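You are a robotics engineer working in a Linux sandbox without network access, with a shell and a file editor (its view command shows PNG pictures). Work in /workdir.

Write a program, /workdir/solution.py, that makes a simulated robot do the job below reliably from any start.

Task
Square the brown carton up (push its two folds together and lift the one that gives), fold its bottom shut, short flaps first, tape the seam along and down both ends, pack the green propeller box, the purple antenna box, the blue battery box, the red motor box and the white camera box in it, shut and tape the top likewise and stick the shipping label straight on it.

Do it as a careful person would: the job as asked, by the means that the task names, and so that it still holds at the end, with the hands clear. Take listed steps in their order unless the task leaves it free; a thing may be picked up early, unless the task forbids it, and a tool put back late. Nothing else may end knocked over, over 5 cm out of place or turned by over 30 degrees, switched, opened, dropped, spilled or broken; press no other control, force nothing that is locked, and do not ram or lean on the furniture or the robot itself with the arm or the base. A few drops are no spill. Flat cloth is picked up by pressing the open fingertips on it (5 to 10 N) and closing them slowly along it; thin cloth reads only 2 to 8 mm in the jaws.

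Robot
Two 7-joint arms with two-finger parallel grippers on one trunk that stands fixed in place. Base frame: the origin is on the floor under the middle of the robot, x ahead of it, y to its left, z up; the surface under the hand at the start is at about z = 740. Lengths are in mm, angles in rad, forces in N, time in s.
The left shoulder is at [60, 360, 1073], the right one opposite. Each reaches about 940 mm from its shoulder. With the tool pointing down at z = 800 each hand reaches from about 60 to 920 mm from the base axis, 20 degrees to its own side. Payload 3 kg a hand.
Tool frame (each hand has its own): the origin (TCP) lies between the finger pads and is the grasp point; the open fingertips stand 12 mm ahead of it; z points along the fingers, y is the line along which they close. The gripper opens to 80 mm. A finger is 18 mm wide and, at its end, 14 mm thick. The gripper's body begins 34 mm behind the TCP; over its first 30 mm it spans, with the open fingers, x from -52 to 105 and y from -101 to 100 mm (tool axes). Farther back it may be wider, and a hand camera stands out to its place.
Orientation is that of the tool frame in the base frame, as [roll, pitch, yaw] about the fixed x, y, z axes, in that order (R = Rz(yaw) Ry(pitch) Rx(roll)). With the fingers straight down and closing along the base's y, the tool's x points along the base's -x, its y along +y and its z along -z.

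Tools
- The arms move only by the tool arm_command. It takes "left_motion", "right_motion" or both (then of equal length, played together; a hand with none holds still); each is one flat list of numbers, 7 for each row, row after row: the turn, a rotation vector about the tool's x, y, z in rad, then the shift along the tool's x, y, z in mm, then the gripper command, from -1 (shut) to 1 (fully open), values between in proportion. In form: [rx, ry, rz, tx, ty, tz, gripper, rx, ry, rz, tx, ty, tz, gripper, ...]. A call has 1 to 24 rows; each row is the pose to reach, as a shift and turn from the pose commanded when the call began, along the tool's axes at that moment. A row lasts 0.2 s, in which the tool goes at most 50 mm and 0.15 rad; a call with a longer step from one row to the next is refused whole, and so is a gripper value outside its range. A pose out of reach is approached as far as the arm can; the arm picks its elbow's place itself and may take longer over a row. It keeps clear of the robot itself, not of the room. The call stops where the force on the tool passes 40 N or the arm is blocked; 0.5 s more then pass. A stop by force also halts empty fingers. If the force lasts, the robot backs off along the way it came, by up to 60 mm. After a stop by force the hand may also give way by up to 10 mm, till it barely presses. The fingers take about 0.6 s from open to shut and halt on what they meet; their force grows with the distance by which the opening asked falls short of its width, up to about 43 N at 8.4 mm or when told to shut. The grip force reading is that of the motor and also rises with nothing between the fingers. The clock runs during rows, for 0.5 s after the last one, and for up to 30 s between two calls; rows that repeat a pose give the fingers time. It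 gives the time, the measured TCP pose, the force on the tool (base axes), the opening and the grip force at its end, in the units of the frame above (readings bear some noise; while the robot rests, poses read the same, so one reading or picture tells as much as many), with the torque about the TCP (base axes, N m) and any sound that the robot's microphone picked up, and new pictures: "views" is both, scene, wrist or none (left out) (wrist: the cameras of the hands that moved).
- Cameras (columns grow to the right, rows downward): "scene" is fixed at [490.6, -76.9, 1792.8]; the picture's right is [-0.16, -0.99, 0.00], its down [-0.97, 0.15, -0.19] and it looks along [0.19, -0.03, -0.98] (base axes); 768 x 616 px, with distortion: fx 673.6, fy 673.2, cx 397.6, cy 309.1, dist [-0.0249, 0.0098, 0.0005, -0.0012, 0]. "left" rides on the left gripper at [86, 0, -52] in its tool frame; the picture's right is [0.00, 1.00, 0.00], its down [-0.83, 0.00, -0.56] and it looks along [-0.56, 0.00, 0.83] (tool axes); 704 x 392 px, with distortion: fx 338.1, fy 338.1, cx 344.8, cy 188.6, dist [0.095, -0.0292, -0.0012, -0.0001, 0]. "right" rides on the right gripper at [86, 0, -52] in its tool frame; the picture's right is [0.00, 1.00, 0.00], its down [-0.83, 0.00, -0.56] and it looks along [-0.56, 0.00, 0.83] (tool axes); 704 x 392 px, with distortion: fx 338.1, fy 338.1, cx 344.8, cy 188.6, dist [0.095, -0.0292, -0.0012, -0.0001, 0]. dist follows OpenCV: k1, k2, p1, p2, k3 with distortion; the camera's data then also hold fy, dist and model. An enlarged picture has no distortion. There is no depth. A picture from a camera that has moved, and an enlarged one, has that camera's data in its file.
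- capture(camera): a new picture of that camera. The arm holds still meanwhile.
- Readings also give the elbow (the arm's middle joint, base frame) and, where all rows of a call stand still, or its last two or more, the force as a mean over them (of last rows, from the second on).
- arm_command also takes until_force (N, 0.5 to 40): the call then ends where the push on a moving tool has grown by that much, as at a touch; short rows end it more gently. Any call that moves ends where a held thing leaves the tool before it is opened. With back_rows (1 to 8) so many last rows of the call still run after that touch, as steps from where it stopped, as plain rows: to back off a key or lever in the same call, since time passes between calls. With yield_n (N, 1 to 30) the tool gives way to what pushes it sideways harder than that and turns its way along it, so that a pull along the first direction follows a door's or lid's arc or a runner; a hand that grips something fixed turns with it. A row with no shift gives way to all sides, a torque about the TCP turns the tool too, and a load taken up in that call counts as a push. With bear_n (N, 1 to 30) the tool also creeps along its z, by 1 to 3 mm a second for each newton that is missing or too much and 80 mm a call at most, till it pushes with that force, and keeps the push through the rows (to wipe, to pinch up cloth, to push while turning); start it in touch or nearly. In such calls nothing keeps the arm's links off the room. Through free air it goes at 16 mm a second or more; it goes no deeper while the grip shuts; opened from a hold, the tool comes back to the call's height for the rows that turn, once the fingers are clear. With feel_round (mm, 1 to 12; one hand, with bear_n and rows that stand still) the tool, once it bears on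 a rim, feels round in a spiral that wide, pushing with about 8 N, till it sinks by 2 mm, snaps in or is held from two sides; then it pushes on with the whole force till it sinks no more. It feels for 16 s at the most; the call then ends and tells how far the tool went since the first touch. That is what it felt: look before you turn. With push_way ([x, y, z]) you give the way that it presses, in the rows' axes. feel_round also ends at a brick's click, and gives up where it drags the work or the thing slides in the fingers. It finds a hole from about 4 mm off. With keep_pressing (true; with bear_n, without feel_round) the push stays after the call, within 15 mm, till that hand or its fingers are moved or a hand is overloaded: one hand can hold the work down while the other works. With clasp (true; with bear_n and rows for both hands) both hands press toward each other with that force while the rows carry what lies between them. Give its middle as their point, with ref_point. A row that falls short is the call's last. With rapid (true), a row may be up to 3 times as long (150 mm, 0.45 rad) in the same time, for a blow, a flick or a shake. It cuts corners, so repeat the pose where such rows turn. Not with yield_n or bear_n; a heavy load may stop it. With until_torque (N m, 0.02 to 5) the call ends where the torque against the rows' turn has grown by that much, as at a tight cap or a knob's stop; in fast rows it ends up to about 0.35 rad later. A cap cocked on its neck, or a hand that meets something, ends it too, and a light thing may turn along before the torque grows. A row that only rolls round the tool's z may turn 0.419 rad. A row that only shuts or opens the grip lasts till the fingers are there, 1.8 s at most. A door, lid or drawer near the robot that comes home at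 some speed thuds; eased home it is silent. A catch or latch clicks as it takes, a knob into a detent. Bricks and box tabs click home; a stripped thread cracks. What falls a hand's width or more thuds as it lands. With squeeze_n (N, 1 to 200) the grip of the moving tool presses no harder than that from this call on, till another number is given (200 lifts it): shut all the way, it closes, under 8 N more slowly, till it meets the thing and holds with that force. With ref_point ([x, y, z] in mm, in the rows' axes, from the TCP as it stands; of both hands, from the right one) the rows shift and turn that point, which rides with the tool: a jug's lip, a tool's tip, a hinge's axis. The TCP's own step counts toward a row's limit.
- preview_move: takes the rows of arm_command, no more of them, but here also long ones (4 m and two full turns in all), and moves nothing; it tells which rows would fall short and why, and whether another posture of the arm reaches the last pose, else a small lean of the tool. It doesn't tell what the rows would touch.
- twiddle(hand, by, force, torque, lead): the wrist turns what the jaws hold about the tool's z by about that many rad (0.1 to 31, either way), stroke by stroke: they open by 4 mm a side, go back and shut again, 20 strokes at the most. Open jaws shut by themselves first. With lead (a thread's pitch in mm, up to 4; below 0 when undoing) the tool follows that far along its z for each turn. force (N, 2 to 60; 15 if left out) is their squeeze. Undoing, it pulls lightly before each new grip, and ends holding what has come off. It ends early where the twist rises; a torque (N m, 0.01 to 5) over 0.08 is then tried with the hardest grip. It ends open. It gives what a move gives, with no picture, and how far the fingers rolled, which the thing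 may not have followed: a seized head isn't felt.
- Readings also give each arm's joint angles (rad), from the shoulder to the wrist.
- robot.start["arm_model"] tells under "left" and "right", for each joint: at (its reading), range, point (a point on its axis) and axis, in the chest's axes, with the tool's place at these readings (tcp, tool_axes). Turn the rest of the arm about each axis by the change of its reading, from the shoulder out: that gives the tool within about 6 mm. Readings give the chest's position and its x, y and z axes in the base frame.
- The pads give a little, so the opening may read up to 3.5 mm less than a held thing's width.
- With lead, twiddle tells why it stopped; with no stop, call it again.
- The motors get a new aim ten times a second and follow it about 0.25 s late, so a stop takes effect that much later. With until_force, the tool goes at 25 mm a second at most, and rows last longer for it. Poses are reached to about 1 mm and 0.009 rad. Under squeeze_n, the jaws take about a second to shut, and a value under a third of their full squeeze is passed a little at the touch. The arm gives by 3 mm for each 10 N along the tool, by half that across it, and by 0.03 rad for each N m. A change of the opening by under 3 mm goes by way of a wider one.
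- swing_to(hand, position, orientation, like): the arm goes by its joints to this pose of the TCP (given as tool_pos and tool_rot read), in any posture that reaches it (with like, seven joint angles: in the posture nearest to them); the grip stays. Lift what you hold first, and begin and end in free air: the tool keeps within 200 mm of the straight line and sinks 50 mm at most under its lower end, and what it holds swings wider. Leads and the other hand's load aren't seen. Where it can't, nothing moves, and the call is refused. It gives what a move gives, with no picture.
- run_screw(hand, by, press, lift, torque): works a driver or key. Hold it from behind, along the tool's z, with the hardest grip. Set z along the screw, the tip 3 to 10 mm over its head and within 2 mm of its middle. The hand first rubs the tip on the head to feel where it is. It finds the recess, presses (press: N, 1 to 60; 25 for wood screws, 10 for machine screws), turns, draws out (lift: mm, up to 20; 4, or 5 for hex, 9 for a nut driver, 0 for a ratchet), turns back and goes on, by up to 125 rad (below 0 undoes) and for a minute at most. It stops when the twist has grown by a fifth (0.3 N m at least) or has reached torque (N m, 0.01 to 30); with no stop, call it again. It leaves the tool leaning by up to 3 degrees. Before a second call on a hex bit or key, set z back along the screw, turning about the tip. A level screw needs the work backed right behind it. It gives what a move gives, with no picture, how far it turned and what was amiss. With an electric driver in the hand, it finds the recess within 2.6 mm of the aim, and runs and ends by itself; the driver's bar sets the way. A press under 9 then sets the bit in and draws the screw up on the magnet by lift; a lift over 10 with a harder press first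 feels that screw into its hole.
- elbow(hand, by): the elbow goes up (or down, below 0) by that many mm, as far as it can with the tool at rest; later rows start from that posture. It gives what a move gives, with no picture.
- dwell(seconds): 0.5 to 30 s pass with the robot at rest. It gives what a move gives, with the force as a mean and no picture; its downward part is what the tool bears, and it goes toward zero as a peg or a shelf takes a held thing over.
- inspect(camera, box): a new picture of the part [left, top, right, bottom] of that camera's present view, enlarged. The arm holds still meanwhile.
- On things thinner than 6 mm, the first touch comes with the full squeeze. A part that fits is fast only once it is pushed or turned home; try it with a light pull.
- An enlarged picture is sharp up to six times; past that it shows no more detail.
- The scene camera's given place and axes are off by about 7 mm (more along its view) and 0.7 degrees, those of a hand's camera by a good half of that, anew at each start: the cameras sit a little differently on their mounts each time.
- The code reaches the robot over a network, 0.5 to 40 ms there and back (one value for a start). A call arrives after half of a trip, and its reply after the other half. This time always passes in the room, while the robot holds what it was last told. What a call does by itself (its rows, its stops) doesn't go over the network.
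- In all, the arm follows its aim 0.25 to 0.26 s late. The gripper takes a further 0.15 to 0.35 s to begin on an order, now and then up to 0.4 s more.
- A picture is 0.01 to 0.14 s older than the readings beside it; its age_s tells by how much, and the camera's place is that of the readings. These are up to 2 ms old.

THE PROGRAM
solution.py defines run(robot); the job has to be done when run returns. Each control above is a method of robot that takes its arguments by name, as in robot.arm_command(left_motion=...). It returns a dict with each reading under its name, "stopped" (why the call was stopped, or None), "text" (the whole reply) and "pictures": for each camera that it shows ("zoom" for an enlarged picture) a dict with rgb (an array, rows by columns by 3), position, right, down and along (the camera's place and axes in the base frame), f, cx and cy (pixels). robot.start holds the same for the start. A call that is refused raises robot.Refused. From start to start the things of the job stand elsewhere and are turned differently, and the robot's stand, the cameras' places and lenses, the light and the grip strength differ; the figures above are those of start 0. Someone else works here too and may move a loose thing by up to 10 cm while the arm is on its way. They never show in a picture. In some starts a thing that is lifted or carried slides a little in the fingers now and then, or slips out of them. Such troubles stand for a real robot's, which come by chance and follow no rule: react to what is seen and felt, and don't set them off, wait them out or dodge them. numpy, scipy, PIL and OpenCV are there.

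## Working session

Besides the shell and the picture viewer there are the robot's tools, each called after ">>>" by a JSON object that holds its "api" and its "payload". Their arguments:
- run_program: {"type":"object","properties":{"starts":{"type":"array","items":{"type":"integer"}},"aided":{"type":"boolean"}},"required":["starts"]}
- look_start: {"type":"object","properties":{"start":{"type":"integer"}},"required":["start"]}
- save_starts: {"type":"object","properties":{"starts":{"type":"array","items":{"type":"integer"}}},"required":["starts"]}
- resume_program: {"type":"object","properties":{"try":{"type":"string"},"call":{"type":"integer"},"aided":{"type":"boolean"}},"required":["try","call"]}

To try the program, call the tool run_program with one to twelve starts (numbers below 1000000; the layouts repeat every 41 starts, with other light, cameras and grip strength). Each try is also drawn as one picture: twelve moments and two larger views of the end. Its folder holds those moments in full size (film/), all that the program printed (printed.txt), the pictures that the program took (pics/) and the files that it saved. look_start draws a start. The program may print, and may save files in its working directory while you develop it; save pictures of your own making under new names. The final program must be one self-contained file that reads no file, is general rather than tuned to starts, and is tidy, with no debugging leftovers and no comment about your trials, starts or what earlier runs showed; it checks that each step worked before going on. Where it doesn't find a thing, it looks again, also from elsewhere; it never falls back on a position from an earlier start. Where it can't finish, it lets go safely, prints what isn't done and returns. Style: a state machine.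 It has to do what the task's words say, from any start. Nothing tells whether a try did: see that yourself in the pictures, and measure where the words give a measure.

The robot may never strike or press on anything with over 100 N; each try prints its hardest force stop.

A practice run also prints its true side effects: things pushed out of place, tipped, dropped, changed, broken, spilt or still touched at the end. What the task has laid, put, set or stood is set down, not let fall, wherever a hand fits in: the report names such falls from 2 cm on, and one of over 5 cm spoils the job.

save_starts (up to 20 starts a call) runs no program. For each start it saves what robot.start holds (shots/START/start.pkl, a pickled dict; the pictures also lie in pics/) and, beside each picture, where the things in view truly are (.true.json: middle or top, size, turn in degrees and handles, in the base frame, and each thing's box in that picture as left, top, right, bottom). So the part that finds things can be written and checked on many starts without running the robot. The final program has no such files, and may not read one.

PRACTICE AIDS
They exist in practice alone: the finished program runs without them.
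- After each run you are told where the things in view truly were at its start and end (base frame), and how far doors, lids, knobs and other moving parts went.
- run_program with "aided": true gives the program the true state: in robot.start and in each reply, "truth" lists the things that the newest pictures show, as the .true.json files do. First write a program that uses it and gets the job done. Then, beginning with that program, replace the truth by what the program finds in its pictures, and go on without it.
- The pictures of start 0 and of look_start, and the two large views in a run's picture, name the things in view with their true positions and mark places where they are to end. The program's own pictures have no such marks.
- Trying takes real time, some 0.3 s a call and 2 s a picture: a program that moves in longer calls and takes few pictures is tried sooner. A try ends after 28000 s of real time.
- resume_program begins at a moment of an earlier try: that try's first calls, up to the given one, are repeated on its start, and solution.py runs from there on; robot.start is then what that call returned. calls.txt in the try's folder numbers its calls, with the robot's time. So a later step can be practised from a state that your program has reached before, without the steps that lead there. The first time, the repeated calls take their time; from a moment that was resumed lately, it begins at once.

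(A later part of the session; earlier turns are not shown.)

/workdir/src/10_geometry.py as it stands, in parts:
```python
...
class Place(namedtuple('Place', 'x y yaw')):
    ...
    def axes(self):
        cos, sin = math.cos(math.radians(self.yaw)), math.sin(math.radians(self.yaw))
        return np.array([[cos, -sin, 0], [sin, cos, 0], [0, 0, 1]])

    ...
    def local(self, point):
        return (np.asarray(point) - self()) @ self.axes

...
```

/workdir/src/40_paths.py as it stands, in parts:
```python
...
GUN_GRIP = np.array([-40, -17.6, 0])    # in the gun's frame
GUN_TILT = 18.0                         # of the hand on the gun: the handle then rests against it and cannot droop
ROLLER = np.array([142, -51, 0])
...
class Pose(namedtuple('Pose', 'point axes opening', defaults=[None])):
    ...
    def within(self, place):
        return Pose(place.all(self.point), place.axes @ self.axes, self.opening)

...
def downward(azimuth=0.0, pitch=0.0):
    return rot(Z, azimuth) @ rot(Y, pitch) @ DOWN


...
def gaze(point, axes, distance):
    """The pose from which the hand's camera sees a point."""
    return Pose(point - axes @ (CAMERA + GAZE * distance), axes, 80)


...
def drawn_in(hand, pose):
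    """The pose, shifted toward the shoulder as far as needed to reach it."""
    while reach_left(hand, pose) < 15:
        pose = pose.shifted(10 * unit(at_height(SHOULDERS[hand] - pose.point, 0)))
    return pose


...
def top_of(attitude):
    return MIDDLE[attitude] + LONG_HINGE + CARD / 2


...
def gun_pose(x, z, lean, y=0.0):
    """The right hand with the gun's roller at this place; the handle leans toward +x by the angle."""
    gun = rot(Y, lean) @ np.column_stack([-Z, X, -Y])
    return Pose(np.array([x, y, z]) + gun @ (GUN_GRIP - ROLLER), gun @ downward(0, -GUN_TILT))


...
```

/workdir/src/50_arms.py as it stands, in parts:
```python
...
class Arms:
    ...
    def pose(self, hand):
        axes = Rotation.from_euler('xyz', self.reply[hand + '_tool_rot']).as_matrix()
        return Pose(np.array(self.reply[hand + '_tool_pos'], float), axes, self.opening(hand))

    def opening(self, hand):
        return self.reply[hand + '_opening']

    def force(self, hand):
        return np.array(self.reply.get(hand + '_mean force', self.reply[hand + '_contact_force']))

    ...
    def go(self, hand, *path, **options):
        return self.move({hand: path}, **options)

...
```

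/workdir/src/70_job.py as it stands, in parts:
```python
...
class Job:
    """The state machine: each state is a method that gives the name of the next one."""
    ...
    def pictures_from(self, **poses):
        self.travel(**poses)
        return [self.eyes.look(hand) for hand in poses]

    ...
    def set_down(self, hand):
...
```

```bash
cd /workdir; cat src/30_*
```

```text
# ---------------------------------------------------------------- vision

EDGE_BINS = 12                  # directions of edges that are told apart
UNSEEN = 0.15                   # what a point out of sight counts for
Fit = namedtuple('Fit', 'place extra edges colour seen')


def ramp(value, zero, one):
    return np.clip((value - zero) / (one - zero), 0, 1)


# Colours, from the logarithms of red/green, blue/green and brightness, each relative to the table's.
COLOURS = {
    'red': lambda a, b, v: ramp(a, .35, .6) * ramp(b, -.8, -.5),
    'green': lambda a, b, v: ramp(a, -.25, -.45) * ramp(b, .3, .1),
    'blue': lambda a, b, v: ramp(a, -.35, -.55) * ramp(b, .45, .65),
    'purple': lambda a, b, v: ramp(a, -.3, -.15) * ramp(b, .45, .65),
    'orange': lambda a, b, v: ramp(b, -.45, -.75),
    'white': lambda a, b, v: ramp(b, .08, .2) * ramp(b, .7, .55) * ramp(a, -.5, -.35) * ramp(v, -.8, -.4),
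    'brown': lambda a, b, v: ramp(np.abs(a), .25, .15) * ramp(b, .22, .12) * ramp(b, -.7, -.5),
    'wood': lambda a, b, v: COLOURS['brown'](a, b, v) * ramp(v, -1.1, -.7),
    'dark': lambda a, b, v: ramp(v, -.4, -.7) * ramp(b, -.2, .1),
}


class View:
    """An undistorted picture with its camera, and maps of its edges and colours."""

    def __init__(self, picture):
        self.eye = np.array(picture['position'], float)
        self.axes = np.column_stack([picture['right'], picture['down'], picture['along']])
        self.focal = np.array([picture['f'], picture.get('fy', picture['f'])])
        self.centre = np.array([picture['cx'], picture['cy']])
        self.height, self.width = picture['rgb'].shape[:2]
        lens = np.array([[self.focal[0], 0, self.centre[0]], [0, self.focal[1], self.centre[1]], [0, 0, 1]])
        u, v = cv2.initUndistortRectifyMap(lens, np.array(picture.get('dist', np.zeros(5)), float), None, lens,
                                           (self.width, self.height), cv2.CV_32FC1)
        self.rgb = cv2.remap(picture['rgb'], u, v, cv2.INTER_CUBIC, borderMode=cv2.BORDER_REPLICATE)
        self.valid = (u > 2) & (u < self.width - 3) & (v > 2) & (v < self.height - 3)
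        self.valid[[0, -1]] = self.valid[:, [0, -1]] = False
        self.wood = np.zeros(3)
        self.tool = None
        self.maps = {}

    def remount(self, turn, shift):
        """Turn and shift the camera in the frame of its tool."""
        origin, axes, _ = self.tool
        self.eye = origin + axes @ (turn @ axes.T @ (self.eye - origin) + shift)
        self.axes = axes @ turn @ axes.T @ self.axes

    def project(self, points):
        seen = (points - self.eye) @ self.axes
        return self.centre + self.focal * seen[..., :2] / np.maximum(seen[..., 2:], 1.0)

    def on_plane(self, pixels, z):
        pixels = np.asarray(pixels, float)
        rays = np.concatenate([(pixels - self.centre) / self.focal, np.ones_like(pixels[..., :1])], -1) @ self.axes.T
        return self.eye + rays * (z - self.eye[2]) / np.minimum(rays[..., 2:], -1e-3)

    def cover(self, blocks):
        """Leave out the parts of the picture that these blocks fill."""
        mask = np.zeros((self.height, self.width), np.uint8)
        for block in blocks:
            corners = block.corners()
            ahead = (corners - self.eye) @ self.axes[:, 2] > 10
            if ahead.sum() > 3:
                cv2.fillConvexPoly(mask, cv2.convexHull(self.project(corners[ahead]).astype(np.int32)), 1)
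        self.valid &= mask == 0

    def tones(self):
        if 'tones' not in self.maps:
            red, green, blue = np.moveaxis(np.log(cv2.GaussianBlur(self.rgb.astype(np.float32), (0, 0), .8) + 4), -1, 0)
            self.maps['tones'] = np.stack([red - green, blue - green, green])
        return self.maps['tones']

    def colour(self, name):
        if name not in self.maps:
            share = COLOURS[name](*(self.tones() - self.wood[:, None, None].astype(np.float32)))
            self.maps[name] = np.where(self.valid, share, .3).astype(np.float32)
        return self.maps[name]

    def edges(self, spread=0):
        """Per direction, how surely a sharp edge runs through each pixel, or within the spread of it."""
        if ('edges', spread) in self.maps:
            return self.maps['edges', spread]
        if spread:
            near = np.ones((2 * spread + 1,) * 2, np.uint8)
            maps = [cv2.GaussianBlur(cv2.dilate(m, near), (0, 0), spread / 2) - cv2.blur(m, (41, 41))
                    for m in self.edges()]
        else:
            picture = np.log(self.rgb.astype(np.float32) + 12)
            fine, broad = (self.gradient_forms(picture, sigma) for sigma in (.9, 3.))
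            maps = []
            for angle in np.arange(EDGE_BINS) * np.pi / EDGE_BINS:
                weights = np.float32([np.cos(angle) ** 2, np.sin(2 * angle), np.sin(angle) ** 2])
                across = np.maximum(fine @ weights, 0)
                along = np.maximum(fine[..., 0] + fine[..., 2] - across, 0)
                sharp = np.sqrt(across) - .7 * np.sqrt(along) - np.sqrt(np.maximum(broad @ weights, 0))
                sharp = np.maximum(sharp - .003, 0)
                maps.append(sharp / (sharp + .025))
        self.maps['edges', spread] = np.where(self.valid, np.array(maps), np.float32(UNSEEN))
        return self.maps['edges', spread]

    @staticmethod
    def gradient_forms(picture, sigma):
        smooth = cv2.GaussianBlur(picture, (0, 0), sigma)
        du, dv = (cv2.Sobel(smooth, cv2.CV_32F, *order, scale=1 / 8) for order in ((1, 0), (0, 1)))
        return np.stack([cv2.transform(p, np.full((1, 3), 1 / 3)) for p in (du * du, du * dv, dv * dv)], -1)

    def index(self, pixels):
        u = np.clip(pixels[..., 0] + .5, 0, self.width - 1).astype(np.int32)
        return np.clip(pixels[..., 1] + .5, 0, self.height - 1).astype(np.int32), u

    def sweep(self, points, shifts):
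        """The pixels' flat indices of points (columns) under each of many shifts (rows)."""
        a, b = np.float32((points - self.eye) @ self.axes).T, np.float32(shifts @ self.axes).T[..., None]
        nearness = 1 / np.maximum(a[2] + b[2], 1)
        u, v = (np.clip((a[k] + b[k]) * nearness * float(self.focal[k]) + float(self.centre[k] + .5), 0, size - 1)
                for k, size in enumerate((self.width, self.height)))
        return v.astype(np.int32) * self.width + u.astype(np.int32)

    def tones_at(self, points):
        rows, columns = self.index(self.project(points))
        return self.tones()[:, rows, columns]

    def colour_at(self, name, points):
        return self.colour(name)[self.index(self.project(points))]

    def crossings(self, points, tangents):
        """For points of edges: their pixels, the normals in the picture and the normals' bins."""
        pixels = self.project(points)
        way = self.project(points + tangents) - pixels
        normals = unit(np.stack([-way[:, 1], way[:, 0] + 1e-9], -1))
        bins = np.round(np.arctan2(normals[:, 1], normals[:, 0]) * EDGE_BINS / np.pi).astype(int) % EDGE_BINS
        return pixels, normals, bins

    def edges_at(self, pixels, bins):
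        """Edge evidence at pixels (points by offsets), interpolated."""
        u = np.clip(pixels[..., 0], 0, self.width - 1)
        v = np.clip(pixels[..., 1], 0, self.height - 1) + bins[:, None] * self.height
        return cv2.remap(self.edges().reshape(-1, self.width), u.astype(np.float32), v.astype(np.float32),
                         cv2.INTER_LINEAR)

    def blobs(self, name, z, least):
        """Where the larger patches of a colour lie, if at this height."""
        mask = cv2.morphologyEx((self.colour(name) > .5).astype(np.uint8), cv2.MORPH_CLOSE, np.ones((5, 5), np.uint8))
        _, _, stats, centres = cv2.connectedComponentsWithStats(mask)
        found = []
        for area, centre in zip(stats[1:, cv2.CC_STAT_AREA], centres[1:]):
            point = self.on_plane(centre, z)
            size = area * (np.linalg.norm(point - self.eye) / self.focal[0]) ** 2
            if size > least:
                found.append((point, size))
        return found


def in_sight(view, points, blocks):
    pulled = points + unit(view.eye - points) * .8
    free = np.ones(len(points), bool)
    for block in blocks:
        free &= ~block.grown(-.05).blocks_sight(view.eye, pulled)
    return free


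def placed(blocks, place):
    return [b.carried(place(), place.axes) for b in blocks]


def visible_edges(view, shape, place, screens=(), thin=1):
    """The samples of a shape's edges that nothing hides from this view."""
    which, share = sample_lines(shape.lines, shape.spacing * thin)
    points = place.all(points_on(shape.lines, which, share))
    free = in_sight(view, points, placed(shape.blocks, place) + list(screens))
    return which[free], share[free]


def colour_probes(view, shape, place, screens=()):
    """Local points that should show a colour (+1), and points just outside the outline that should not (-1)."""
    probes = [(name, points, 1) for name, points in shape.spots]
    eye = place.local(view.eye)
    for block in shape.blocks:
        if block.colour:
            rim = shape.spacing
            inner, outer = block.grown(-rim).edges(), block.grown(rim).edges()
            inner, outer = (points_on(e, *sample_lines(e, 3 * rim)) for e in (inner, outer))
            probes += [(block.colour, inner, 1),
                       (block.colour, outer[~block.grown(rim / 2).blocks_sight(eye, outer, np.inf)], -1)]
    probes = [(n, p[in_sight(view, place.all(p), screens)], s) for n, p, s in probes]
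    return [p for p in probes if len(p[1])]


def colour_score(view, probes, place, shifts):
    """How well the colours agree, from -1 to 1, for each shift of the place."""
    total, count = np.zeros(len(shifts)), 0
    for name, points, sign in probes:
        total += sign * view.colour(name).take(view.sweep(place.all(points), shifts)).mean(1)
        count += sign > 0
    return total / max(count, 1)


def search(shape, views, about, radius, turns, screens=(), keep=3):
    """The most likely places within a radius of a place, with headings turned by the given angles."""
    step = max(shape.spacing * .8, radius / 25)
    steps = np.arange(-(radius // step), radius // step + 1) * step
    shifts = np.array([(x, y, 0) for x in steps for y in steps])
    scores = np.zeros((len(turns), len(shifts)))
    for view in views:
        spread = int(np.clip(.6 * step * view.focal[0] / np.linalg.norm(view.eye - about(z=TABLE + 40)), 2, 12))
        for row, turn in zip(scores, turns):
            place = about.moved(turn=turn)
            which, share = visible_edges(view, shape, place, screens, thin=2.5)
            if len(which):
                points = place.all(points_on(shape.lines, which, share))
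                bins = view.crossings(points, unit(np.diff(shape.lines[which], axis=1)[:, 0]) @ place.axes.T)[2]
                row += view.edges(spread).take(view.sweep(points, shifts) + bins * view.valid.size).mean(1)
            row += .5 * colour_score(view, colour_probes(view, shape, place, screens), place, shifts)
    found = []
    for rank in np.argsort(scores, axis=None)[:-300:-1]:
        turn, shift = np.unravel_index(rank, scores.shape)
        place = Place(*(about.xy + shifts[shift, :2]), about.yaw + turns[turn])
        if all(place.gap(p) > 2.5 * step or abs(wrap(place.yaw - p.yaw)) > 15 for p in found):
            found.append(place)
        if len(found) == keep:
            break
    return found


def align(lines_of, values, spans, views, samples_of):
    """Refine parameters till the lines that they give lie on the pictures' edges.

    The first three parameters are searched together and the others one by one, in narrowing ranges.
    """
    values, spans = np.array(values, float), np.array(spans, float)
    grid = np.array(list(itertools.product(np.linspace(-1, 1, 9), repeat=3)))
    line = np.linspace(-1, 1, 25)
    for scale in (1, .45, .18, .06):
        lines = lines_of(values)
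        nudged = [lines_of(values + .01 * d) for d in np.diag(spans)]
        profiles, slopes = [], []
        for view in views:
            which, share = samples_of(view, values)
            points = points_on(lines, which, share)
            pixels, normals, bins = view.crossings(points, unit(lines[which, 1] - lines[which, 0]))
            inside = view.valid[view.index(pixels)]
            if inside.sum() < 5:
                continue
            slope = np.column_stack([((view.project(points_on(n, which, share)) - pixels) * normals).sum(1)
                                     for n in nudged])[inside] * 100 * scale
            reach = np.abs(slope[:, :3]).sum(1).mean() * 2 + 2
            offsets = np.linspace(-reach, reach, 81)
            profile = view.edges_at(pixels[inside, None] + normals[inside, None] * offsets[:, None], bins[inside])
            blur = max(.4, np.abs(slope[:, :3]).max(1).mean() / 7) * 40 / reach
            profiles.append(cv2.GaussianBlur(profile, (2 * int(3 * blur + 1) + 1, 1), blur))
            slopes.append(slope * 40 / reach)
        if not profiles:
            break
        profile, slope = np.concatenate(profiles), np.concatenate(slopes)
        rows = np.arange(len(profile))

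        def best(trials):
            columns = np.clip(trials @ slope.T + 40.5, 0, 80).astype(np.int32)
            return trials[np.argmax(profile[rows, columns].mean(1) - 1e-4 * (trials ** 2).sum(1))]

        step = best(np.pad(grid, ((0, 0), (0, len(values) - 3))))
        for k in range(3, len(values)):
            step = best(step + np.outer(line, np.eye(len(values))[k]))
        values += step * spans * scale
    return values


def judge(shape, place, views, screens=()):
    """How well edges and colours agree with the shape at this place, and how much of it the best view shows."""
    edges, colours, seen = [], [], []
    for view in views:
        which, share = visible_edges(view, shape, place, screens)
        points = place.all(points_on(shape.lines, which, share))
        pixels, normals, bins = view.crossings(points, unit(np.diff(shape.lines[which], axis=1)[:, 0]) @ place.axes.T)
        inside = view.valid[view.index(pixels)]
        if inside.sum() > 5:
            across = pixels[inside, None] + normals[inside, None] * np.linspace(-1, 1, 3)[:, None]
            edges.append(view.edges_at(across, bins[inside]).max(1).mean())
            colours.append(colour_score(view, colour_probes(view, shape, place, screens), place, np.zeros((1, 3)))[0])
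            seen.append(inside.mean())
    if not seen:
        return 0.0, 0.0, 0.0
    weights = np.square(seen)
    return np.average(edges, weights=weights), np.average(colours, weights=weights), max(seen)


def refine(make, views, place, extra=(), extra_spans=(), screens=(), span=None):
    """Fit a shape's place, and the further parameters of its maker, from a near guess."""
    shape = make(*extra)
    size = np.abs(shape.lines[..., :2]).max()
    span = span or shape.spacing

    def lines_of(values):
        return Place(*values[:3]).all(make(*values[3:]).lines)

    def samples_of(view, values):
        return visible_edges(view, make(*values[3:]), Place(*values[:3]), screens)

    values = align(lines_of, [*place, *extra], [span, span, np.degrees(span / size), *extra_spans], views, samples_of)
    place, extra = Place(*values[:3]), tuple(values[3:])
    return Fit(place, extra, *judge(make(*extra), place, views, screens))


def merit(fit):
    return (fit.edges + fit.colour) * min(1.0, .3 + fit.seen)


def calibrate(view, origin, axes, opening):
    """How the hand's camera truly sits, from its view of the pads: a shift in the tool's axes and a roll.

    Also gives how well the pads' outline was matched.
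    """
    pads = pads_shape(opening)
    which, share = sample_lines(pads, 1.0)
    local = points_on(pads, which, share)
    points = origin + local @ axes.T
    pixels, normals, bins = view.crossings(points, unit(np.diff(pads[which], axis=1)[:, 0]) @ axes.T)
    middles = view.project(origin + np.outer(np.sign(local[:, 1]), Y * (opening / 2 + 3)) @ axes.T)
    outward = 2.5 * normals * np.sign(((pixels - middles) * normals).sum(1, keepdims=True))
    shifts = np.array(list(itertools.product(np.arange(-14, 14.1), repeat=3)))
    trials = view.project(points - (shifts @ axes.T)[:, None])
    bright = np.where(view.valid, view.tones()[2], np.nan)
    contrast = np.clip(bright[view.index(trials + outward)] - bright[view.index(trials - outward)], -.8, .8)
    guess = shifts[np.argmax(np.nan_to_num(contrast, nan=.2).mean(1))]

    def lines_of(values):
        return view.eye + (origin + (pads - values[:3]) @ axes.T - view.eye) @ rot(view.axes[:, 2], values[3])

    values = align(lines_of, [*guess, 0], [1.5, 1.5, 1.5, 1], [view], lambda *_: (which, share))
    pixels = view.project(points_on(lines_of(values), which, share))
    return values[:3], values[3], view.edges_at(pixels[:, None], bins).mean()


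def best_fit(make, views, guesses, **options):
    fits = [refine(make, views, guess, **options) for guess in guesses]
    return max(fits, key=merit, default=None)


def find_near(shape, views, place, screens=()):
    return refine(lambda: shape, views, search(shape, views, place, 16, np.arange(-6, 7, 3), screens, keep=1)[0],
                  screens=screens)


def patches(views, colour, z, least, most):
    """Places on the table where patches of a colour and of about the right size are seen."""
    found = []
    for view in views:
        for point, size in view.blobs(colour, z, least):
            on_table = 200 < point[0] < 1150 and -850 < point[1] < 750
            if size < most and on_table and all(np.linalg.norm(point - p) > 20 for p in found):
                found.append(point)
    return found


def showing(views, point):
    return [v for v in views if v.valid[v.index(v.project(point))]]


def find_box(views, colour, size, screens=()):
    length, width, height = size
    shape, fits = box_shape(colour, size), []
    turns = np.arange(0, 90 if length == width else 180, 7.5)
    for point in patches(views, colour, TABLE + height / 2, .2 * length * width, 4 * length * width):
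        near = showing(views, point)
        guesses = search(shape, near, Place(*point[:2], 0), 20, turns, screens, keep=2)
        fits.append(best_fit(lambda: shape, near, guesses, screens=screens))
    return max(fits, key=merit, default=None)


def find_gun(views, screens=()):
    shape, fits = gun_shape(), []
    for hub in patches(views, 'red', TABLE + 54, 2500, 9000):
        near = showing(views, hub)
        poses = [Place(*hub[:2], yaw).moved(-36, -8) for yaw in range(-180, 180, 5)]
        pose = max(poses, key=lambda p: sum(colour_score(v, colour_probes(v, shape, p), p, np.zeros((1, 3)))[0]
                                            for v in near))
        guesses = search(shape, near, pose, 15, np.arange(-6, 7, 3), screens, keep=1)
        fits.append(best_fit(lambda: shape, near, guesses, screens=screens))
    return max(fits, key=merit, default=None)


def find_feeder(views):
    shape, fits = feeder_shape(), []
    for point in patches(views, 'white', LABEL_HEIGHT, 1500, 12000):
        near = showing(views, point)
        if any(v.colour_at('dark', circle(*point, 55)).mean() > .35 for v in near):
            fits.append(best_fit(lambda: shape, near, search(shape, near, Place(*point[:2], 0), 25,
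                                                             np.arange(-180, 180, 8), keep=2)))
    return max(fits, key=merit, default=None)


def find_large(shape, views, about, radius, turns):
    """Find a large thing in a wide area: roughly first, then finely."""
    return max((find_near(shape, views, rough) for rough in search(shape, views, about, radius, turns, keep=4)),
               key=merit)


def find_table_edge(views):
    """The x of the table's near edge, where the floor's colour gives way to the wood's."""
    xs = np.arange(100, 560, 4)
    points = np.array([[(x, y, TABLE) for y in range(-600, 400, 20)] for x in xs], float)
    wood = np.mean([view.colour_at('wood', points).mean(1) for view in views], axis=0)
    return float(xs[np.argmax(np.correlate(wood, np.repeat([-1, 1], 10), 'valid')) + 10])


def support(views, lines, blocks, spacing):
    """How many samples of these lines lie on edges, less a toll for each one in sight."""
    which, share = sample_lines(lines, spacing)
    points, tangents = points_on(lines, which, share), unit(np.diff(lines[which], axis=1)[:, 0])
    total = 0.0
    for view in views:
        pixels, normals, bins = view.crossings(points, tangents)
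        free = in_sight(view, points, blocks) & view.valid[view.index(pixels)]
        if free.any():
            across = pixels[free, None] + normals[free, None] * np.linspace(-1.5, 1.5, 4)[:, None]
            total += (view.edges_at(across, bins[free]).max(1) - .25).sum()
    return total


def find_flaps(views, attitude, place, flaps, skew):
    """The angles of the upper flaps, each tried over its whole range; a hidden one keeps its guess."""
    flaps = list(flaps)
    for k in (2, 3, 0, 1):
        def score(angle):
            blocks = placed(carton_shape(attitude, flaps[:k] + [angle] + flaps[k + 1:], skew).blocks, place)
            return support(views, blocks[k].edges(), blocks, 8) - 2 * min(1, abs(angle - flaps[k]) / 30)
        flaps[k] = max(np.arange(-100, 101, 3), key=score)
    return flaps


def find_carton(views, attitude, about, flaps, skew, radius):
    """Fit the opened carton. Gives the fit, the angles of the flaps and the skew. Shut flaps are taken to stay so."""
    def make(skew, *angles):
        return carton_shape(attitude, angles or flaps, skew)

    shape, loose = make(skew), () if flaps == SHUT else flaps
    guesses = search(shape, views, about, radius, np.arange(-30, 31, 5)) if radius else [about]
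    guesses = [search(shape, views, guess, 17, np.arange(-6, 7, 3), keep=1)[0] for guess in guesses]
    fit = best_fit(make, views, guesses, extra=(skew, *loose), extra_spans=(8, *[10] * len(loose)))
    if loose and attitude != 'lying':
        loose = find_flaps(views, attitude, fit.place, fit.extra[1:], fit.extra[0])
        fit = refine(make, views, fit.place, (fit.extra[0], *loose), (3, 4, 4, 4, 4), span=5)
    return fit, fit.extra[1:] or flaps, fit.extra[0]


def area_inside(view, colour, place):
    """How many square mm of a colour lie in the upright carton."""
    floor = np.array([(x, y, TABLE + 45) for x in range(-96, 97, 4) for y in range(-68, 69, 4)], float)
    return 16 * np.sum(view.colour_at(colour, place.all(floor)) > .5)


def tape_cover(view, place, points):
    """The share of these points on the carton's middle plane whose colour differs from the card's on both sides."""
    middle, *sides = (view.tones_at(place.all(points + y * Y))[:2] for y in (0, -42, 42))
    return np.mean(np.min([np.linalg.norm(middle - side, axis=0) for side in sides], axis=0) > .1)


class Eyes:
    """Takes pictures and keeps what is known of the cameras: their true mounting and the table's colour in each."""

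    def __init__(self, robot, arms):
        self.robot, self.arms = robot, arms
        self.mounts = {hand: (np.eye(3), np.zeros(3)) for hand in HANDS}
        self.wood = {}
        self.given = {}             # each camera's stated place and axes, in its tool's frame
        for hand in HANDS:
            view, tool = View(robot.start['pictures'][hand]), arms.pose(hand)
            self.given[hand] = (view.eye - tool.point) @ tool.axes, tool.axes.T @ view.axes

    def capture(self, hand):
        view = View(self.robot.capture(camera=hand)['pictures'][hand])
        eye, axes = self.given[hand]
        tool = view.axes @ np.linalg.inv(axes)
        view.tool = view.eye - tool @ eye, tool, self.arms.opening(hand)
        return view

    def look(self, hand):
        view = self.capture(hand)
        origin, axes, opening = view.tool
        view.wood = self.wood.get(hand, view.wood)
        view.remount(*self.mounts[hand])
        view.cover([block.carried(origin, axes) for block in finger_blocks(opening)])
        return view

    def mount(self, hand):
        """Correct a hand camera's place by its view of the open fingers. Tells whether they were seen well."""
        view = self.capture(hand)
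        origin, axes, _ = view.tool
        shift, roll, evidence = calibrate(view, *view.tool)
        if evidence > .35:
            eye, turn = (view.eye - origin) @ axes, rot(view.axes[:, 2] @ axes, roll)
            self.mounts[hand] = turn, shift + eye - turn @ eye
        return evidence > .35

    def trim(self, hand, views, shape, place):
        """Correct the camera's remaining tilt, in these views too: the last two must agree on a flat thing's place."""
        fits = [refine(lambda: shape, [view], place) for view in views[-2:]]
        if min(fit.edges for fit in fits) < .4 or min(fit.seen for fit in fits) < .45:
            return
        point = place(z=TABLE + 10)
        drifts = []
        for view in views[-2:]:
            moves = np.cross(view.axes.T[:2], point - view.tool[0])
            ray = point - view.eye
            drifts.append((moves - np.outer(moves[:, 2], ray / ray[2]))[:, :2].T)
        tilt = np.linalg.solve(drifts[0] - drifts[1], fits[1].place.xy - fits[0].place.xy)
        if np.linalg.norm(tilt) < .03:
            turn = Rotation.from_rotvec(views[0].axes[:, :2] @ tilt @ views[0].tool[1]).as_matrix()
            self.mounts[hand] = tuple(turn @ part for part in self.mounts[hand])
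            for view in views:
                view.remount(turn, np.zeros(3))

    def learn_wood(self, camera, views):
        points = np.array([(x, y, TABLE) for x in range(420, 800, 10) for y in range(-650, 300, 10)], float)
        tones = [view.tones_at(points)[:, view.valid[view.index(view.project(points))]] for view in views]
        self.wood[camera] = np.median(np.hstack(tones), axis=1)
        for view in views:
            view.wood = self.wood[camera]
```

```bash
cd /workdir; cat dev/wrap.py dev/build.py dev/s.sh dev/lg.sh; ls runs | tail -15
```

```text
# ======== development logging (not part of the final program)
import re as _re, json as _json, time as _time, hashlib as _hl, traceback as _tb, sys as _sys
from numpy import array, float32, float64
_LOG = open('log.txt', 'w')
def _log(*a): print(*a, file=_LOG, flush=True)
def _r(v, n=1): return np.round(np.array(v, float), n).tolist()
class _Robot:
    def __init__(s, robot):
        s._r, s.start, s.Refused, s.n, s.t, s.truth = robot, robot.start, robot.Refused, FIRST_CALL, 0, {}
    def __getattr__(s, name):
        def call(**kw):
            r = getattr(s._r, name)(**kw); s.n += 1; s.t = r.get('time', s.t)
            f = _sys._getframe(1); st = []
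            while f and f.f_code.co_name != 'run':
                st.append('%s:%d' % (f.f_code.co_name, f.f_lineno)); f = f.f_back
            st = [x for x in st[::-1] if not x.startswith(('move:', 'go:', '_', '<', 'wrapped'))]
            t = '%d t%.0f %s %s' % (s.n, s.t, name if name != 'arm_command' else '', '>'.join(st))
            if name == 'capture':
                tr = r.get('truth') or []
                s.truth.update({x['name'].replace('brown carton', 'c'): x for x in tr})
                open('truth.jsonl', 'a').write(_json.dumps([s.n, kw['camera'], tr, s.job_state()]) + '\n')
                t += ' ' + kw['camera']
            else:
                for h in HANDS:
                    if h + '_motion' in kw or kw.get('hand') == h:
                        t += ' | %s %s F%s o%.1f q%s' % (h[0].upper(), _r(r[h + '_tool_pos']), _r(r[h + '_contact_force']), r[h + '_opening'], _r(r[h + '_joint angles'], 2))
                    elif np.linalg.norm(r[h + '_contact_force']) > 3.5: t += ' | (%s F%s)' % (h[0], _r(r[h + '_contact_force'], 0))
                odd = [l for l in r['text'].split('\n') if l.strip() and not _re.match(r'(time|left_|right_|chest|truth|stopped|\w+ joints allow|stops so far)', l)]
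                if odd: t += ' TEXT ' + ' // '.join(odd).replace('out of reach, approached as far as the arm can', 'OOR')[:330]
                if r.get('stopped'): t += ' STOP ' + r['stopped'][:110]
                if r.get('sound'): t += ' SOUND ' + str(r['sound'])
            _log(t)
            return r
        return call
    def job_state(s):
        j = s.job
        return {'mounts': {h: [m.tolist() for m in v] for h, v in j.eyes.mounts.items()}, 'wood': {h: v.tolist() for h, v in j.eyes.wood.items()},
                'carton': j.carton and [j.carton.attitude, list(j.carton.place), list(j.carton.flaps), j.carton.skew], 'open': {h: j.arms.opening(h) for h in HANDS}}
def _true_carton(T):
    try:
        v = T['c']; out = 'true y%.0f t%s ' % (v['yaw'], v.get('tilt'))
        w = [np.array(T[k]['centre']) for k in ('c left wall', 'c right wall') if k in T]
        if len(w) == 2: out += 'mid%s ' % _r((w[0] + w[1])[:2] / 2)
        return out + ' '.join('%s=%g' % (''.join(x[0] for x in n.split()[1:]), v['now']) for n, v in sorted(T.items()) if 'now' in v and abs(v['now']) > 3)
    except KeyError: return ''
def _wrap(cls, name, after):
    old = getattr(cls, name)
    def wrapped(self, *a, **k):
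        t0 = _time.process_time(); r = old(self, *a, **k); after(self, a, r, _time.process_time() - t0); return r
    setattr(cls, name, wrapped)
def _fc(j, a, r, t):
    _log('     fit', r[0].attitude, _r(r[0].place), _r(r[0].flaps, 0), 'skew %.1f ev %.2f rad %d cpu %.1f' % (r[0].skew, r[1], a[2], t)); j._ev = max(getattr(j, '_ev', 0), r[1])
_wrap(Job, 'fit_carton', _fc)
def _lc(j, a, r, t):
    c = j.carton; _log('   FIT', c.attitude[:3], _r(c.place), *([] if c.attitude == 'flat' else [[int(x) for x in c.flaps], 'sk%.0f' % c.skew]), 'ev %.2f cpu %.0f' % (j._ev, t), _true_carton(j.robot.truth)); j._ev = 0
_wrap(Job, 'locate_carton', _lc)
def _rec(j, a, r, t):
    n = a[0]; tr = [v for k, v in j.robot.truth.items() if k.startswith({'gun': 'red tape', 'feeder': 'shipping', 'red': 'red motor'}.get(n, n))]
    p = j.table.places.get(n); e = [999]
    if r and tr: e = [*(p.xy - tr[0]['centre'][:2]), wrap(p.yaw - tr[0]['yaw'], 90)]
    _log('     rec' if max(np.abs(e)) < 4 else '   REC', n, r, _r(p or []), 'err', _r(e), 'cpu %.1f' % t, 'true', tr and (tr[0]['centre'], tr[0]['yaw'] + 90 * (n != 'gun'), tr[0].get('tilt')))
_wrap(Job, 'recognise', _rec)
_wrap(Table, 'rearrangement', lambda j, a, r, t: _log('   MOVE', r.name, r.hand, r.lifted, _r(r.pose.point), _r(r.place), 'cpu %.1f' % t))
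_wrap(Table, 'choose_squaring_place', lambda j, a, r, t: _log('   PLAN edge', j.edge, 'spot', _r(j.spot), 'sq', _r(r), {k: _r(j.places[k], 0) for k in ('board', 'shirts')}))
_wrap(Eyes, 'trim', lambda j, a, r, t: _log('     MOUNT', a[0], _r(np.degrees(Rotation.from_matrix(j.mounts[a[0]][0]).as_rotvec()), 2), _r(j.mounts[a[0]][1])))
_wrap(Eyes, 'mount', lambda j, a, r, t: _log('     MOUNT0' if r else '   MOUNT0', a[0], r, _r(np.degrees(Rotation.from_matrix(j.mounts[a[0]][0]).as_rotvec()), 2), _r(j.mounts[a[0]][1])))
def _wrapf(name, fmt):
    old = globals()[name]
    def wrapped(*a, **k):
        r = old(*a, **k); s = fmt(a, r)
        if s: _log('    ' if name == 'sure' else '  ', name, s)
        return r
    globals()[name] = wrapped
_wrapf('sure', lambda a, r: a[0] and '%s e%.2f c%.2f s%.2f' % (_r(a[0].place), a[0].edges, a[0].colour, a[0].seen))
_wrapf('tape_cover', lambda a, r: '%.2f' % r)
_wrapf('area_inside', lambda a, r: r and '%s %d' % (a[1], r))
def _snapshot(j):
    with np.printoptions(threshold=10 ** 9, precision=6, linewidth=10 ** 9):
        return repr({'job': {k: getattr(j, k) for k in ('carton', 'squaring_place', 'route', 'loads', 'clasping', 'todo', 'look_alike')}, 'eyes': {'mounts': j.eyes.mounts, 'wood': j.eyes.wood},
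                     'table': {k: getattr(j.table, k) for k in ('edge', 'sizes', 'places', 'spot')}, 'arms': {'aim': j.arms.aim}})
class _Stop(BaseException): pass
def _state(name):
    old = getattr(Job, name)
    def wrapped(j):
        if name == STOP_AT[0]:
            STOP_AT[1] -= 1
        open('states.jsonl', 'a').write(_json.dumps([j.robot.n, name, _snapshot(j)]) + '\n')
        if name == STOP_AT[0] and STOP_AT[1] <= 0: raise _Stop
        _log('STATE', name, 'call', j.robot.n, 't %.0f' % j.robot.t)
        try: return old(j)
        except Exception as e:
            _log('TROUBLE', name, repr(e)); _TR.append(1)
            if len(_TR) > MAX_TROUBLE: print('dev stop:', name, e, 'call', j.robot.n); _log(_tb.format_exc()); raise _Stop
            raise
    setattr(Job, name, wrapped)
_TR = []
for _n in [n for n in vars(Job)][list(vars(Job)).index('survey'):]:
    if callable(vars(Job)[_n]) and not _n.startswith('_'): _state(_n)
def run(robot):
    global SAVED, FIRST_CALL
    if SAVED:
        SAVED = min(SAVED, key=lambda x: sum(np.linalg.norm(eval(x[2])['arms']['aim'][h].point - robot.start[h + '_tool_pos']) for h in HANDS)); FIRST_CALL = SAVED[0]
        for h in HANDS: robot.start.setdefault('pictures', {})[h] = robot.capture(camera=h)['pictures'][h]
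        FIRST_CALL += 2
    r = _Robot(robot); j = r.job = Job(r)
    if SAVED:
        d = eval(SAVED[2])
        for k, o in (('job', j), ('eyes', j.eyes), ('table', j.table), ('arms', j.arms)): vars(o).update(d[k])
    try: j.run(*SAVED[1:2])
    except _Stop: pass
    except Exception: _log(_tb.format_exc()); print(_tb.format_exc()[-600:])
    print('end t %.0f calls %d' % (r.t, r.n))
"""build.py [final] [stop=state:n] [max=n] [resume=runs/xxx:call]"""
import sys,glob,json
o=dict(a.split('=') if '=' in a else (a,1) for a in sys.argv[1:])
s=''.join(open(f).read()+('\n' if i else '\n') for i,f in enumerate(sorted(glob.glob('/workdir/src/[1-9]*.py'))))
import re
s=re.sub(r'\n{4,}','\n\n\n',s).rstrip('\n')+'\n'
if 'final' not in o:
    saved=[]; first=0
    if 'resume' in o:
        for one in o['resume'].split(','):
            d,c=one.split(':'); first=int(c)
            if not d.startswith('runs'): d='runs/'+d
            x=[x for x in map(json.loads,open(f'/workdir/{d}/states.jsonl')) if x[0]==first][0 if 'firststate' in o else -1]
            if 'state' in o: x[1]=o['state']
            saved.append(x)
    if 'exp' in o: s+='\n'+open('/workdir/dev/'+o['exp']).read()
    st=o.get('stop','none:1').split(':')
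    s+=f"\nSAVED={saved!r}\nFIRST_CALL={first}\nSTOP_AT=[{st[0]!r},{int(st[1]) if len(st)>1 else 1}]\nMAX_TROUBLE={int(o.get('max',99))}\n"+open('/workdir/dev/wrap.py').read()
open('/workdir/solution.py','w').write(s); compile(s,'solution.py','exec'); print(len(s.splitlines()),'lines')
#!/bin/bash
# s.sh run [from call] [to call]: summary
for r in $1; do echo "== $r"; awk -v a=${2:-0} -v b=${3:-99999} '{ if ($1 ~ /^[0-9]+$/) n=$1; if (n>=a && n<=b) print }' runs/$r/log.txt | grep -v '^    \|^  File\|^Traceback\|^   tape_cover\|^   area_in\|^<run' | awk '$1 !~ /^[0-9]+$/ || $3=="swing_to" || (/STOP/ && !/as was asked/) || /leant|thud/' | sed -E 's/, /,/g; s/ q\[[^]]*\]//g; s/\.0([],])/\1/g; s/^STATE ([a-z_]+) call ([0-9]+) t [0-9]+/@\1 \2/; s/^ +//; s/ (bbf|bw|fbf|lbf|lw|rbf|rw|btf|ftf|ltf|rtf)=[-0-9.]+//g; s/ cpu [0-9.]+//; s/^([0-9]+) t[0-9]+ swing_to .*\| ([LR]).*/@sw\2\1/; s/ \(the readings.*//; s/; the commanded.*//; s/^FIT ([a-z]+) (\[[^]]*\]) .*ev 0(\.[0-9]+).*/@\1\2\3/' | cut -c1-200 | awk '/^@/ {printf "%s ",$0; next} {print}'; echo; done
#!/bin/bash
# lg.sh run from to : compact call lines
awk -v a=$2 -v b=$3 '{ if ($1 ~ /^[0-9]+$/) n=$1; if (n>=a && n<=b) print }' runs/$1/log.txt | sed -E 's/ q\[[^]]*\]//g; s/, /,/g; s/  +/ /g' | cut -c1-${4:-220}
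054_start21
054_start25
054_start3
054_start32
054_start36
054_start6
055_start32
056_start21
056_start25
056_start3
056_start32
056_start6
057_start32
058_start32
059_start32
```

```bash
cd /workdir; cat dev/pic.py dev/mk.py; bash dev/lg.sh 057_start32 165 200 200; ls runs/057_start32 runs/057_start32/pics | head -40
```

```text
"""pic.py out cols scale run:call ..."""
import sys,json,glob,os,subprocess
fs=[]
for a in sys.argv[4:]:
    if ':' in a: run,cs=a.split(':')
    else: cs=a
    d='/workdir/runs/'+run; calls=[json.loads(l)[0] for l in open(d+'/truth.jsonl')]
    files=sorted((f for f in glob.glob(d+'/pics/*.png') if not os.path.basename(f).startswith('000')),key=lambda f:int(os.path.basename(f).split('_')[0]))
    files=files[len(files)-len(calls):]
    fs.append(files[calls.index(int(cs))])
subprocess.run(['python','/workdir/dev/mk.py',*sys.argv[1:4],*fs])
import sys,cv2,numpy as np
# usage: mk.py out cols scale files...
out,cols,sc=sys.argv[1],int(sys.argv[2]),float(sys.argv[3])
ims=[cv2.imread(f) for f in sys.argv[4:]]
H=max(i.shape[0] for i in ims);W=max(i.shape[1] for i in ims)
ims2=[]
for i,f in zip(ims,sys.argv[4:]):
    j=np.zeros((H,W,3),np.uint8);j[:i.shape[0],:i.shape[1]]=i
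    cv2.putText(j,f.split('/')[-1][:-4],(5,22),0,.7,(0,255,255),2);ims2.append(j)
while len(ims2)%cols: ims2.append(np.zeros((H,W,3),np.uint8))
m=np.vstack([np.hstack(ims2[k:k+cols]) for k in range(0,len(ims2),cols)])
cv2.imwrite(out,cv2.resize(m,None,fx=sc,fy=sc,interpolation=cv2.INTER_AREA))
170 t330 take_gun:1906>reach_for:1602>travel:1524>travel:1241>rise:1214 | (l F[-2.0,2.0,16.0]) | R [689.1,-300.3,1109.3] F[0.2,0.0,0.5] o6.1
171 t335 take_gun:1906>reach_for:1602>travel:1524>travel:1246 | (l F[-4.0,1.0,16.0]) | R [752.1,-580.1,900.6] F[-0.4,-0.3,1.2] o60.0
172 t336 elbow take_gun:1906>reach_for:1602>travel:1524>travel:1256 | (l F[-3.0,2.0,16.0]) | R [752.2,-579.4,900.4] F[0.1,1.1,-0.5] o60.0 TEXT right hand OOR: row 1
173 t336 capture take_gun:1906>reach_for:1603>find:1592>look:739>capture:732 right
 sure [788.4,-551.1,11.9] e0.69 c0.79 s0.81
 sure [788.4,-551.1,11.9] e0.69 c0.79 s0.81
 sure [788.4,-551.1,11.9] e0.69 c0.79 s0.81
 sure [788.4,-551.1,11.9] e0.69 c0.79 s0.81
 rec gun True [788.4,-551.1,11.9] err [-0.6,0.9,-0.1] cpu 0.3 true ([789.0,-552.0,769.0],12.0,0)
174 t338 take_gun:1909>pick_up:1615 | (l F[-4.0,2.0,15.0]) | R [742.6,-577.5,802.0] F[0.2,-0.1,-1.3] o60.0
175 t338 take_gun:1909>pick_up:1616 | (l F[-4.0,1.0,15.0]) | R [744.6,-578.3,793.5] F[0.0,-0.9,1.0] o60.0
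176 t340 take_gun:1909>pick_up:1617 | (l F[-3.0,2.0,16.0]) | R [750.7,-577.0,770.0] F[0.2,-1.7,1.5] o60.0
177 t342 take_gun:1909>pick_up:1619>grip:1203 | (l F[-2.0,1.0,14.0]) | R [751.1,-576.5,769.5] F[1.2,-1.8,2.8] o21.8
178 t346 take_gun:1910 | (l F[-3.0,1.0,16.0]) | R [497.4,-581.8,1107.4] F[-0.2,0.3,-3.3] o21.8
STATE tape call 178 t 346
179 t352 tape:1937 | (l F[-3.0,1.0,15.0]) | R [746.3,-110.9,1035.1] F[-0.3,0.8,-4.0] o21.8
180 t353 tape:1939 | (l F[-2.0,1.0,16.0]) | R [738.4,-110.9,1030.3] F[0.4,-0.6,-4.6] o21.8
181 t354 tape:1941>roll:1926 | (l F[-2.0,-0.0,16.0]) | R [727.7,-114.5,1030.4] F[1.9,1.3,-3.5] o21.8
182 t355 tape:1941>roll:1926 | (l F[-3.0,0.0,14.0]) | R [725.1,-115.3,1030.4] F[4.0,0.9,-4.5] o22.3
183 t357 tape:1941>roll:1926 | (l F[-2.0,1.0,16.0]) | R [724.0,-115.5,1055.3] F[4.1,1.9,-5.2] o22.4
184 t359 tape:1941>roll:1926 | (l F[-3.0,0.0,16.0]) | R [722.5,-114.9,1081.5] F[2.7,1.3,-4.4] o22.5
185 t362 tape:1943 | (l F[-2.0,1.0,16.0]) | R [681.1,-130.3,1124.2] F[0.4,-0.3,-4.1] o21.9
186 t364 tape:1945>touch:1194 | R [681.5,-131.0,1113.9] F[-0.2,0.9,-2.3] o21.9 TEXT heard: rip STOP stopped in row 6 (right hand): the force on the tool changed by as much as was asked; the commanded 
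187 t365 tape:1949>roll:1926 | R [682.0,-131.2,1114.2] F[0.7,0.1,2.9] o21.9
188 t367 tape:1949>roll:1926 | R [655.3,-142.1,1113.8] F[0.4,1.0,8.0] o21.9 TEXT heard: rip
189 t368 tape:1949>roll:1926 | R [627.8,-151.1,1113.6] F[1.0,1.2,4.1] o21.9 TEXT heard: rip
190 t370 tape:1949>roll:1926 | R [601.1,-160.8,1113.7] F[0.6,0.4,3.4] o21.9 TEXT heard: rip
191 t374 tape:1952 | L [543.5,-116.4,952.5] F[0.4,-0.5,0.6] o50.0
192 t375 tape:1954 | L [543.3,-117.4,941.3] F[0.2,-0.5,0.5] o50.0 | (r F[-0.0,-0.0,4.0])
193 t377 tape:1955 | L [543.5,-118.2,931.5] F[-0.2,-0.1,18.3] o50.0
194 t380 tape:1958>roll:1926 | (l F[-0.0,1.0,19.0]) | R [518.2,-192.1,1116.9] F[-0.1,0.4,5.5] o21.9 TEXT heard: rip,rip
195 t383 tape:1958>roll:1926 | (l F[-1.0,1.0,18.0]) | R [454.0,-213.8,1107.2] F[0.9,0.0,3.3] o21.9 TEXT heard: rip
196 t385 tape:1958>roll:1926 | (l F[-0.0,-0.0,19.0]) | R [396.6,-235.0,1090.0] F[-1.0,-0.3,3.1] o21.9 TEXT heard: rip,rip
197 t388 tape:1958>roll:1926 | (l F[-0.0,0.0,18.0]) | R [346.4,-253.3,1071.4] F[-0.1,-0.3,-0.7] o21.9 TEXT heard: rip
198 t390 tape:1959 | (l F[-1.0,1.0,18.0]) | R [319.4,-262.7,1049.9] F[0.1,-0.2,-3.5] o21.9
199 t392 tape:1961>roll:1926 | (l F[-0.0,1.0,19.0]) | R [327.8,-261.4,1042.4] F[-1.3,0.3,-3.9] o21.9
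200 t393 tape:1961>roll:1926 | (l F[-0.0,2.0,18.0]) | R [329.8,-260.2,1042.0] F[-2.1,-0.7,-4.6] o22.2
runs/057_start32:
calls.txt
film
film.png
log.txt
pics
printed.txt
solution.py
states.jsonl
truth.jsonl

runs/057_start32/pics:
204_left.json
204_left.png
205_right.json
205_right.png
209_right.json
209_right.png
263_left.json
263_left.png
264_right.json
264_right.png
267_left.json
267_left.png
268_right.json
268_right.png
278_left.json
278_left.png
289_right.json
289_right.png
342_left.json
342_left.png
343_right.json
343_right.png
```

```bash
cd /workdir; python dev/pic.py /tmp/a.png 1 1.6 057_start32:173
```

```text
(no output)
```

View /tmp/a.png

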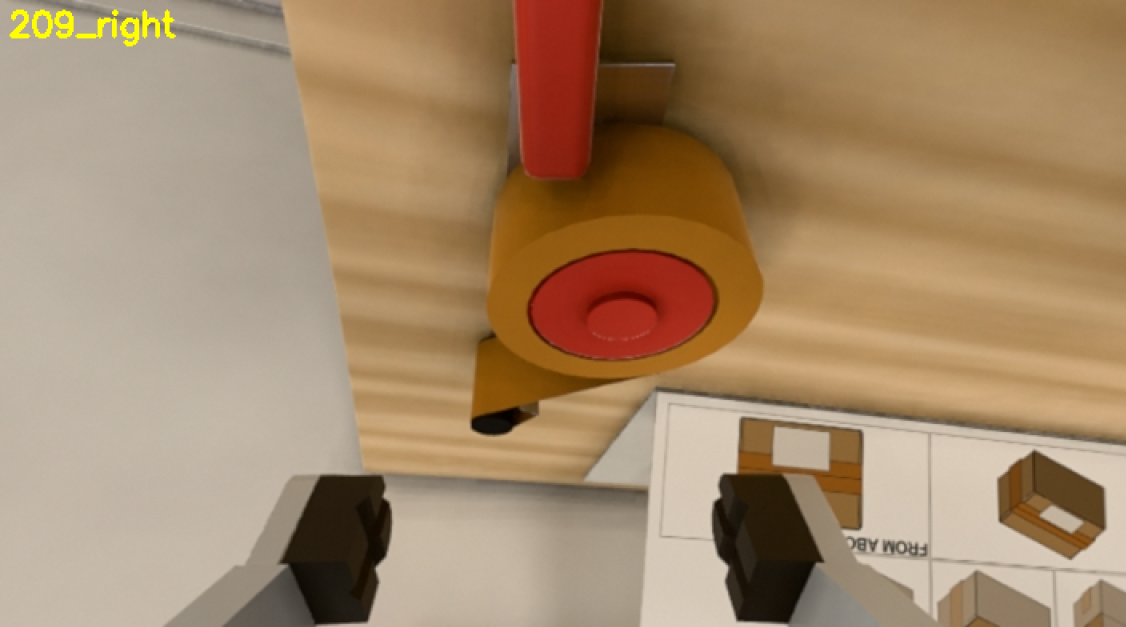

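```bash
cd /workdir; cat > dev/x1.py <<'EOF'
def exp(self):
    arms, (attitude, place, _, _) = self.arms, self.carton
    L = place.axes[:, 0]
    def roller(x, up, lean, y=0.0): return gun_pose(x, top_of(attitude) + up, lean, y).within(place)
    def where():
        p = arms.pose('right'); g = p.axes @ downward(0, -GUN_TILT).T
        r = place.local(p.point + g @ (ROLLER - GUN_GRIP)) - top_of(attitude) * Z
        return np.round(r).astype(int), np.round((arms.force('right') - weight) @ place.axes, 1), np.round(np.array(arms.reply['right_torque']) @ place.axes, 2)[1], arms.opening('right'), [l for l in arms.reply['text'].splitlines() if 'heard' in l or 'reach' in l]
    arms.go('right', drawn_in('right', roller(50, 60, 0, -150)), roller(90, 30, 10))
    arms.go('right', *[roller(90, 22, 10)] * 4)
    weight = arms.force('right')
    for x, up in ((90, 13), (90, 12), (90, 11), (90, 10), (90, 9), (90, 8), (97, 9), (104, 9), (110, 7), (114, 1), (115, -8), (114, -25), (113, -45), (113, -62), (110, -62), (113, -62),
                  (113, -40), (113, -10), (116, 3), (112, 11), (100, 10), (80, 9), (50, 9), (20, 9)):
        arms.go('right', *[roller(x, up, 10)] * 3, step=8, turn=3.5, loaded=True)
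        print(x, up, *where())
    arms.go('right', roller(20, 70, 10), roller(20, 70, 0, -200))
    print(*where())
    self.set_down('right')
    top = top_of(attitude)
    self.pictures_from(right=gaze(place(90, 0, top - 20), downward(place.yaw + 135, -35), 260))
Job.exp = exp
EOF
python dev/build.py resume=057_start32:178 state=exp exp=x1.py
```

```text
2252 lines
```

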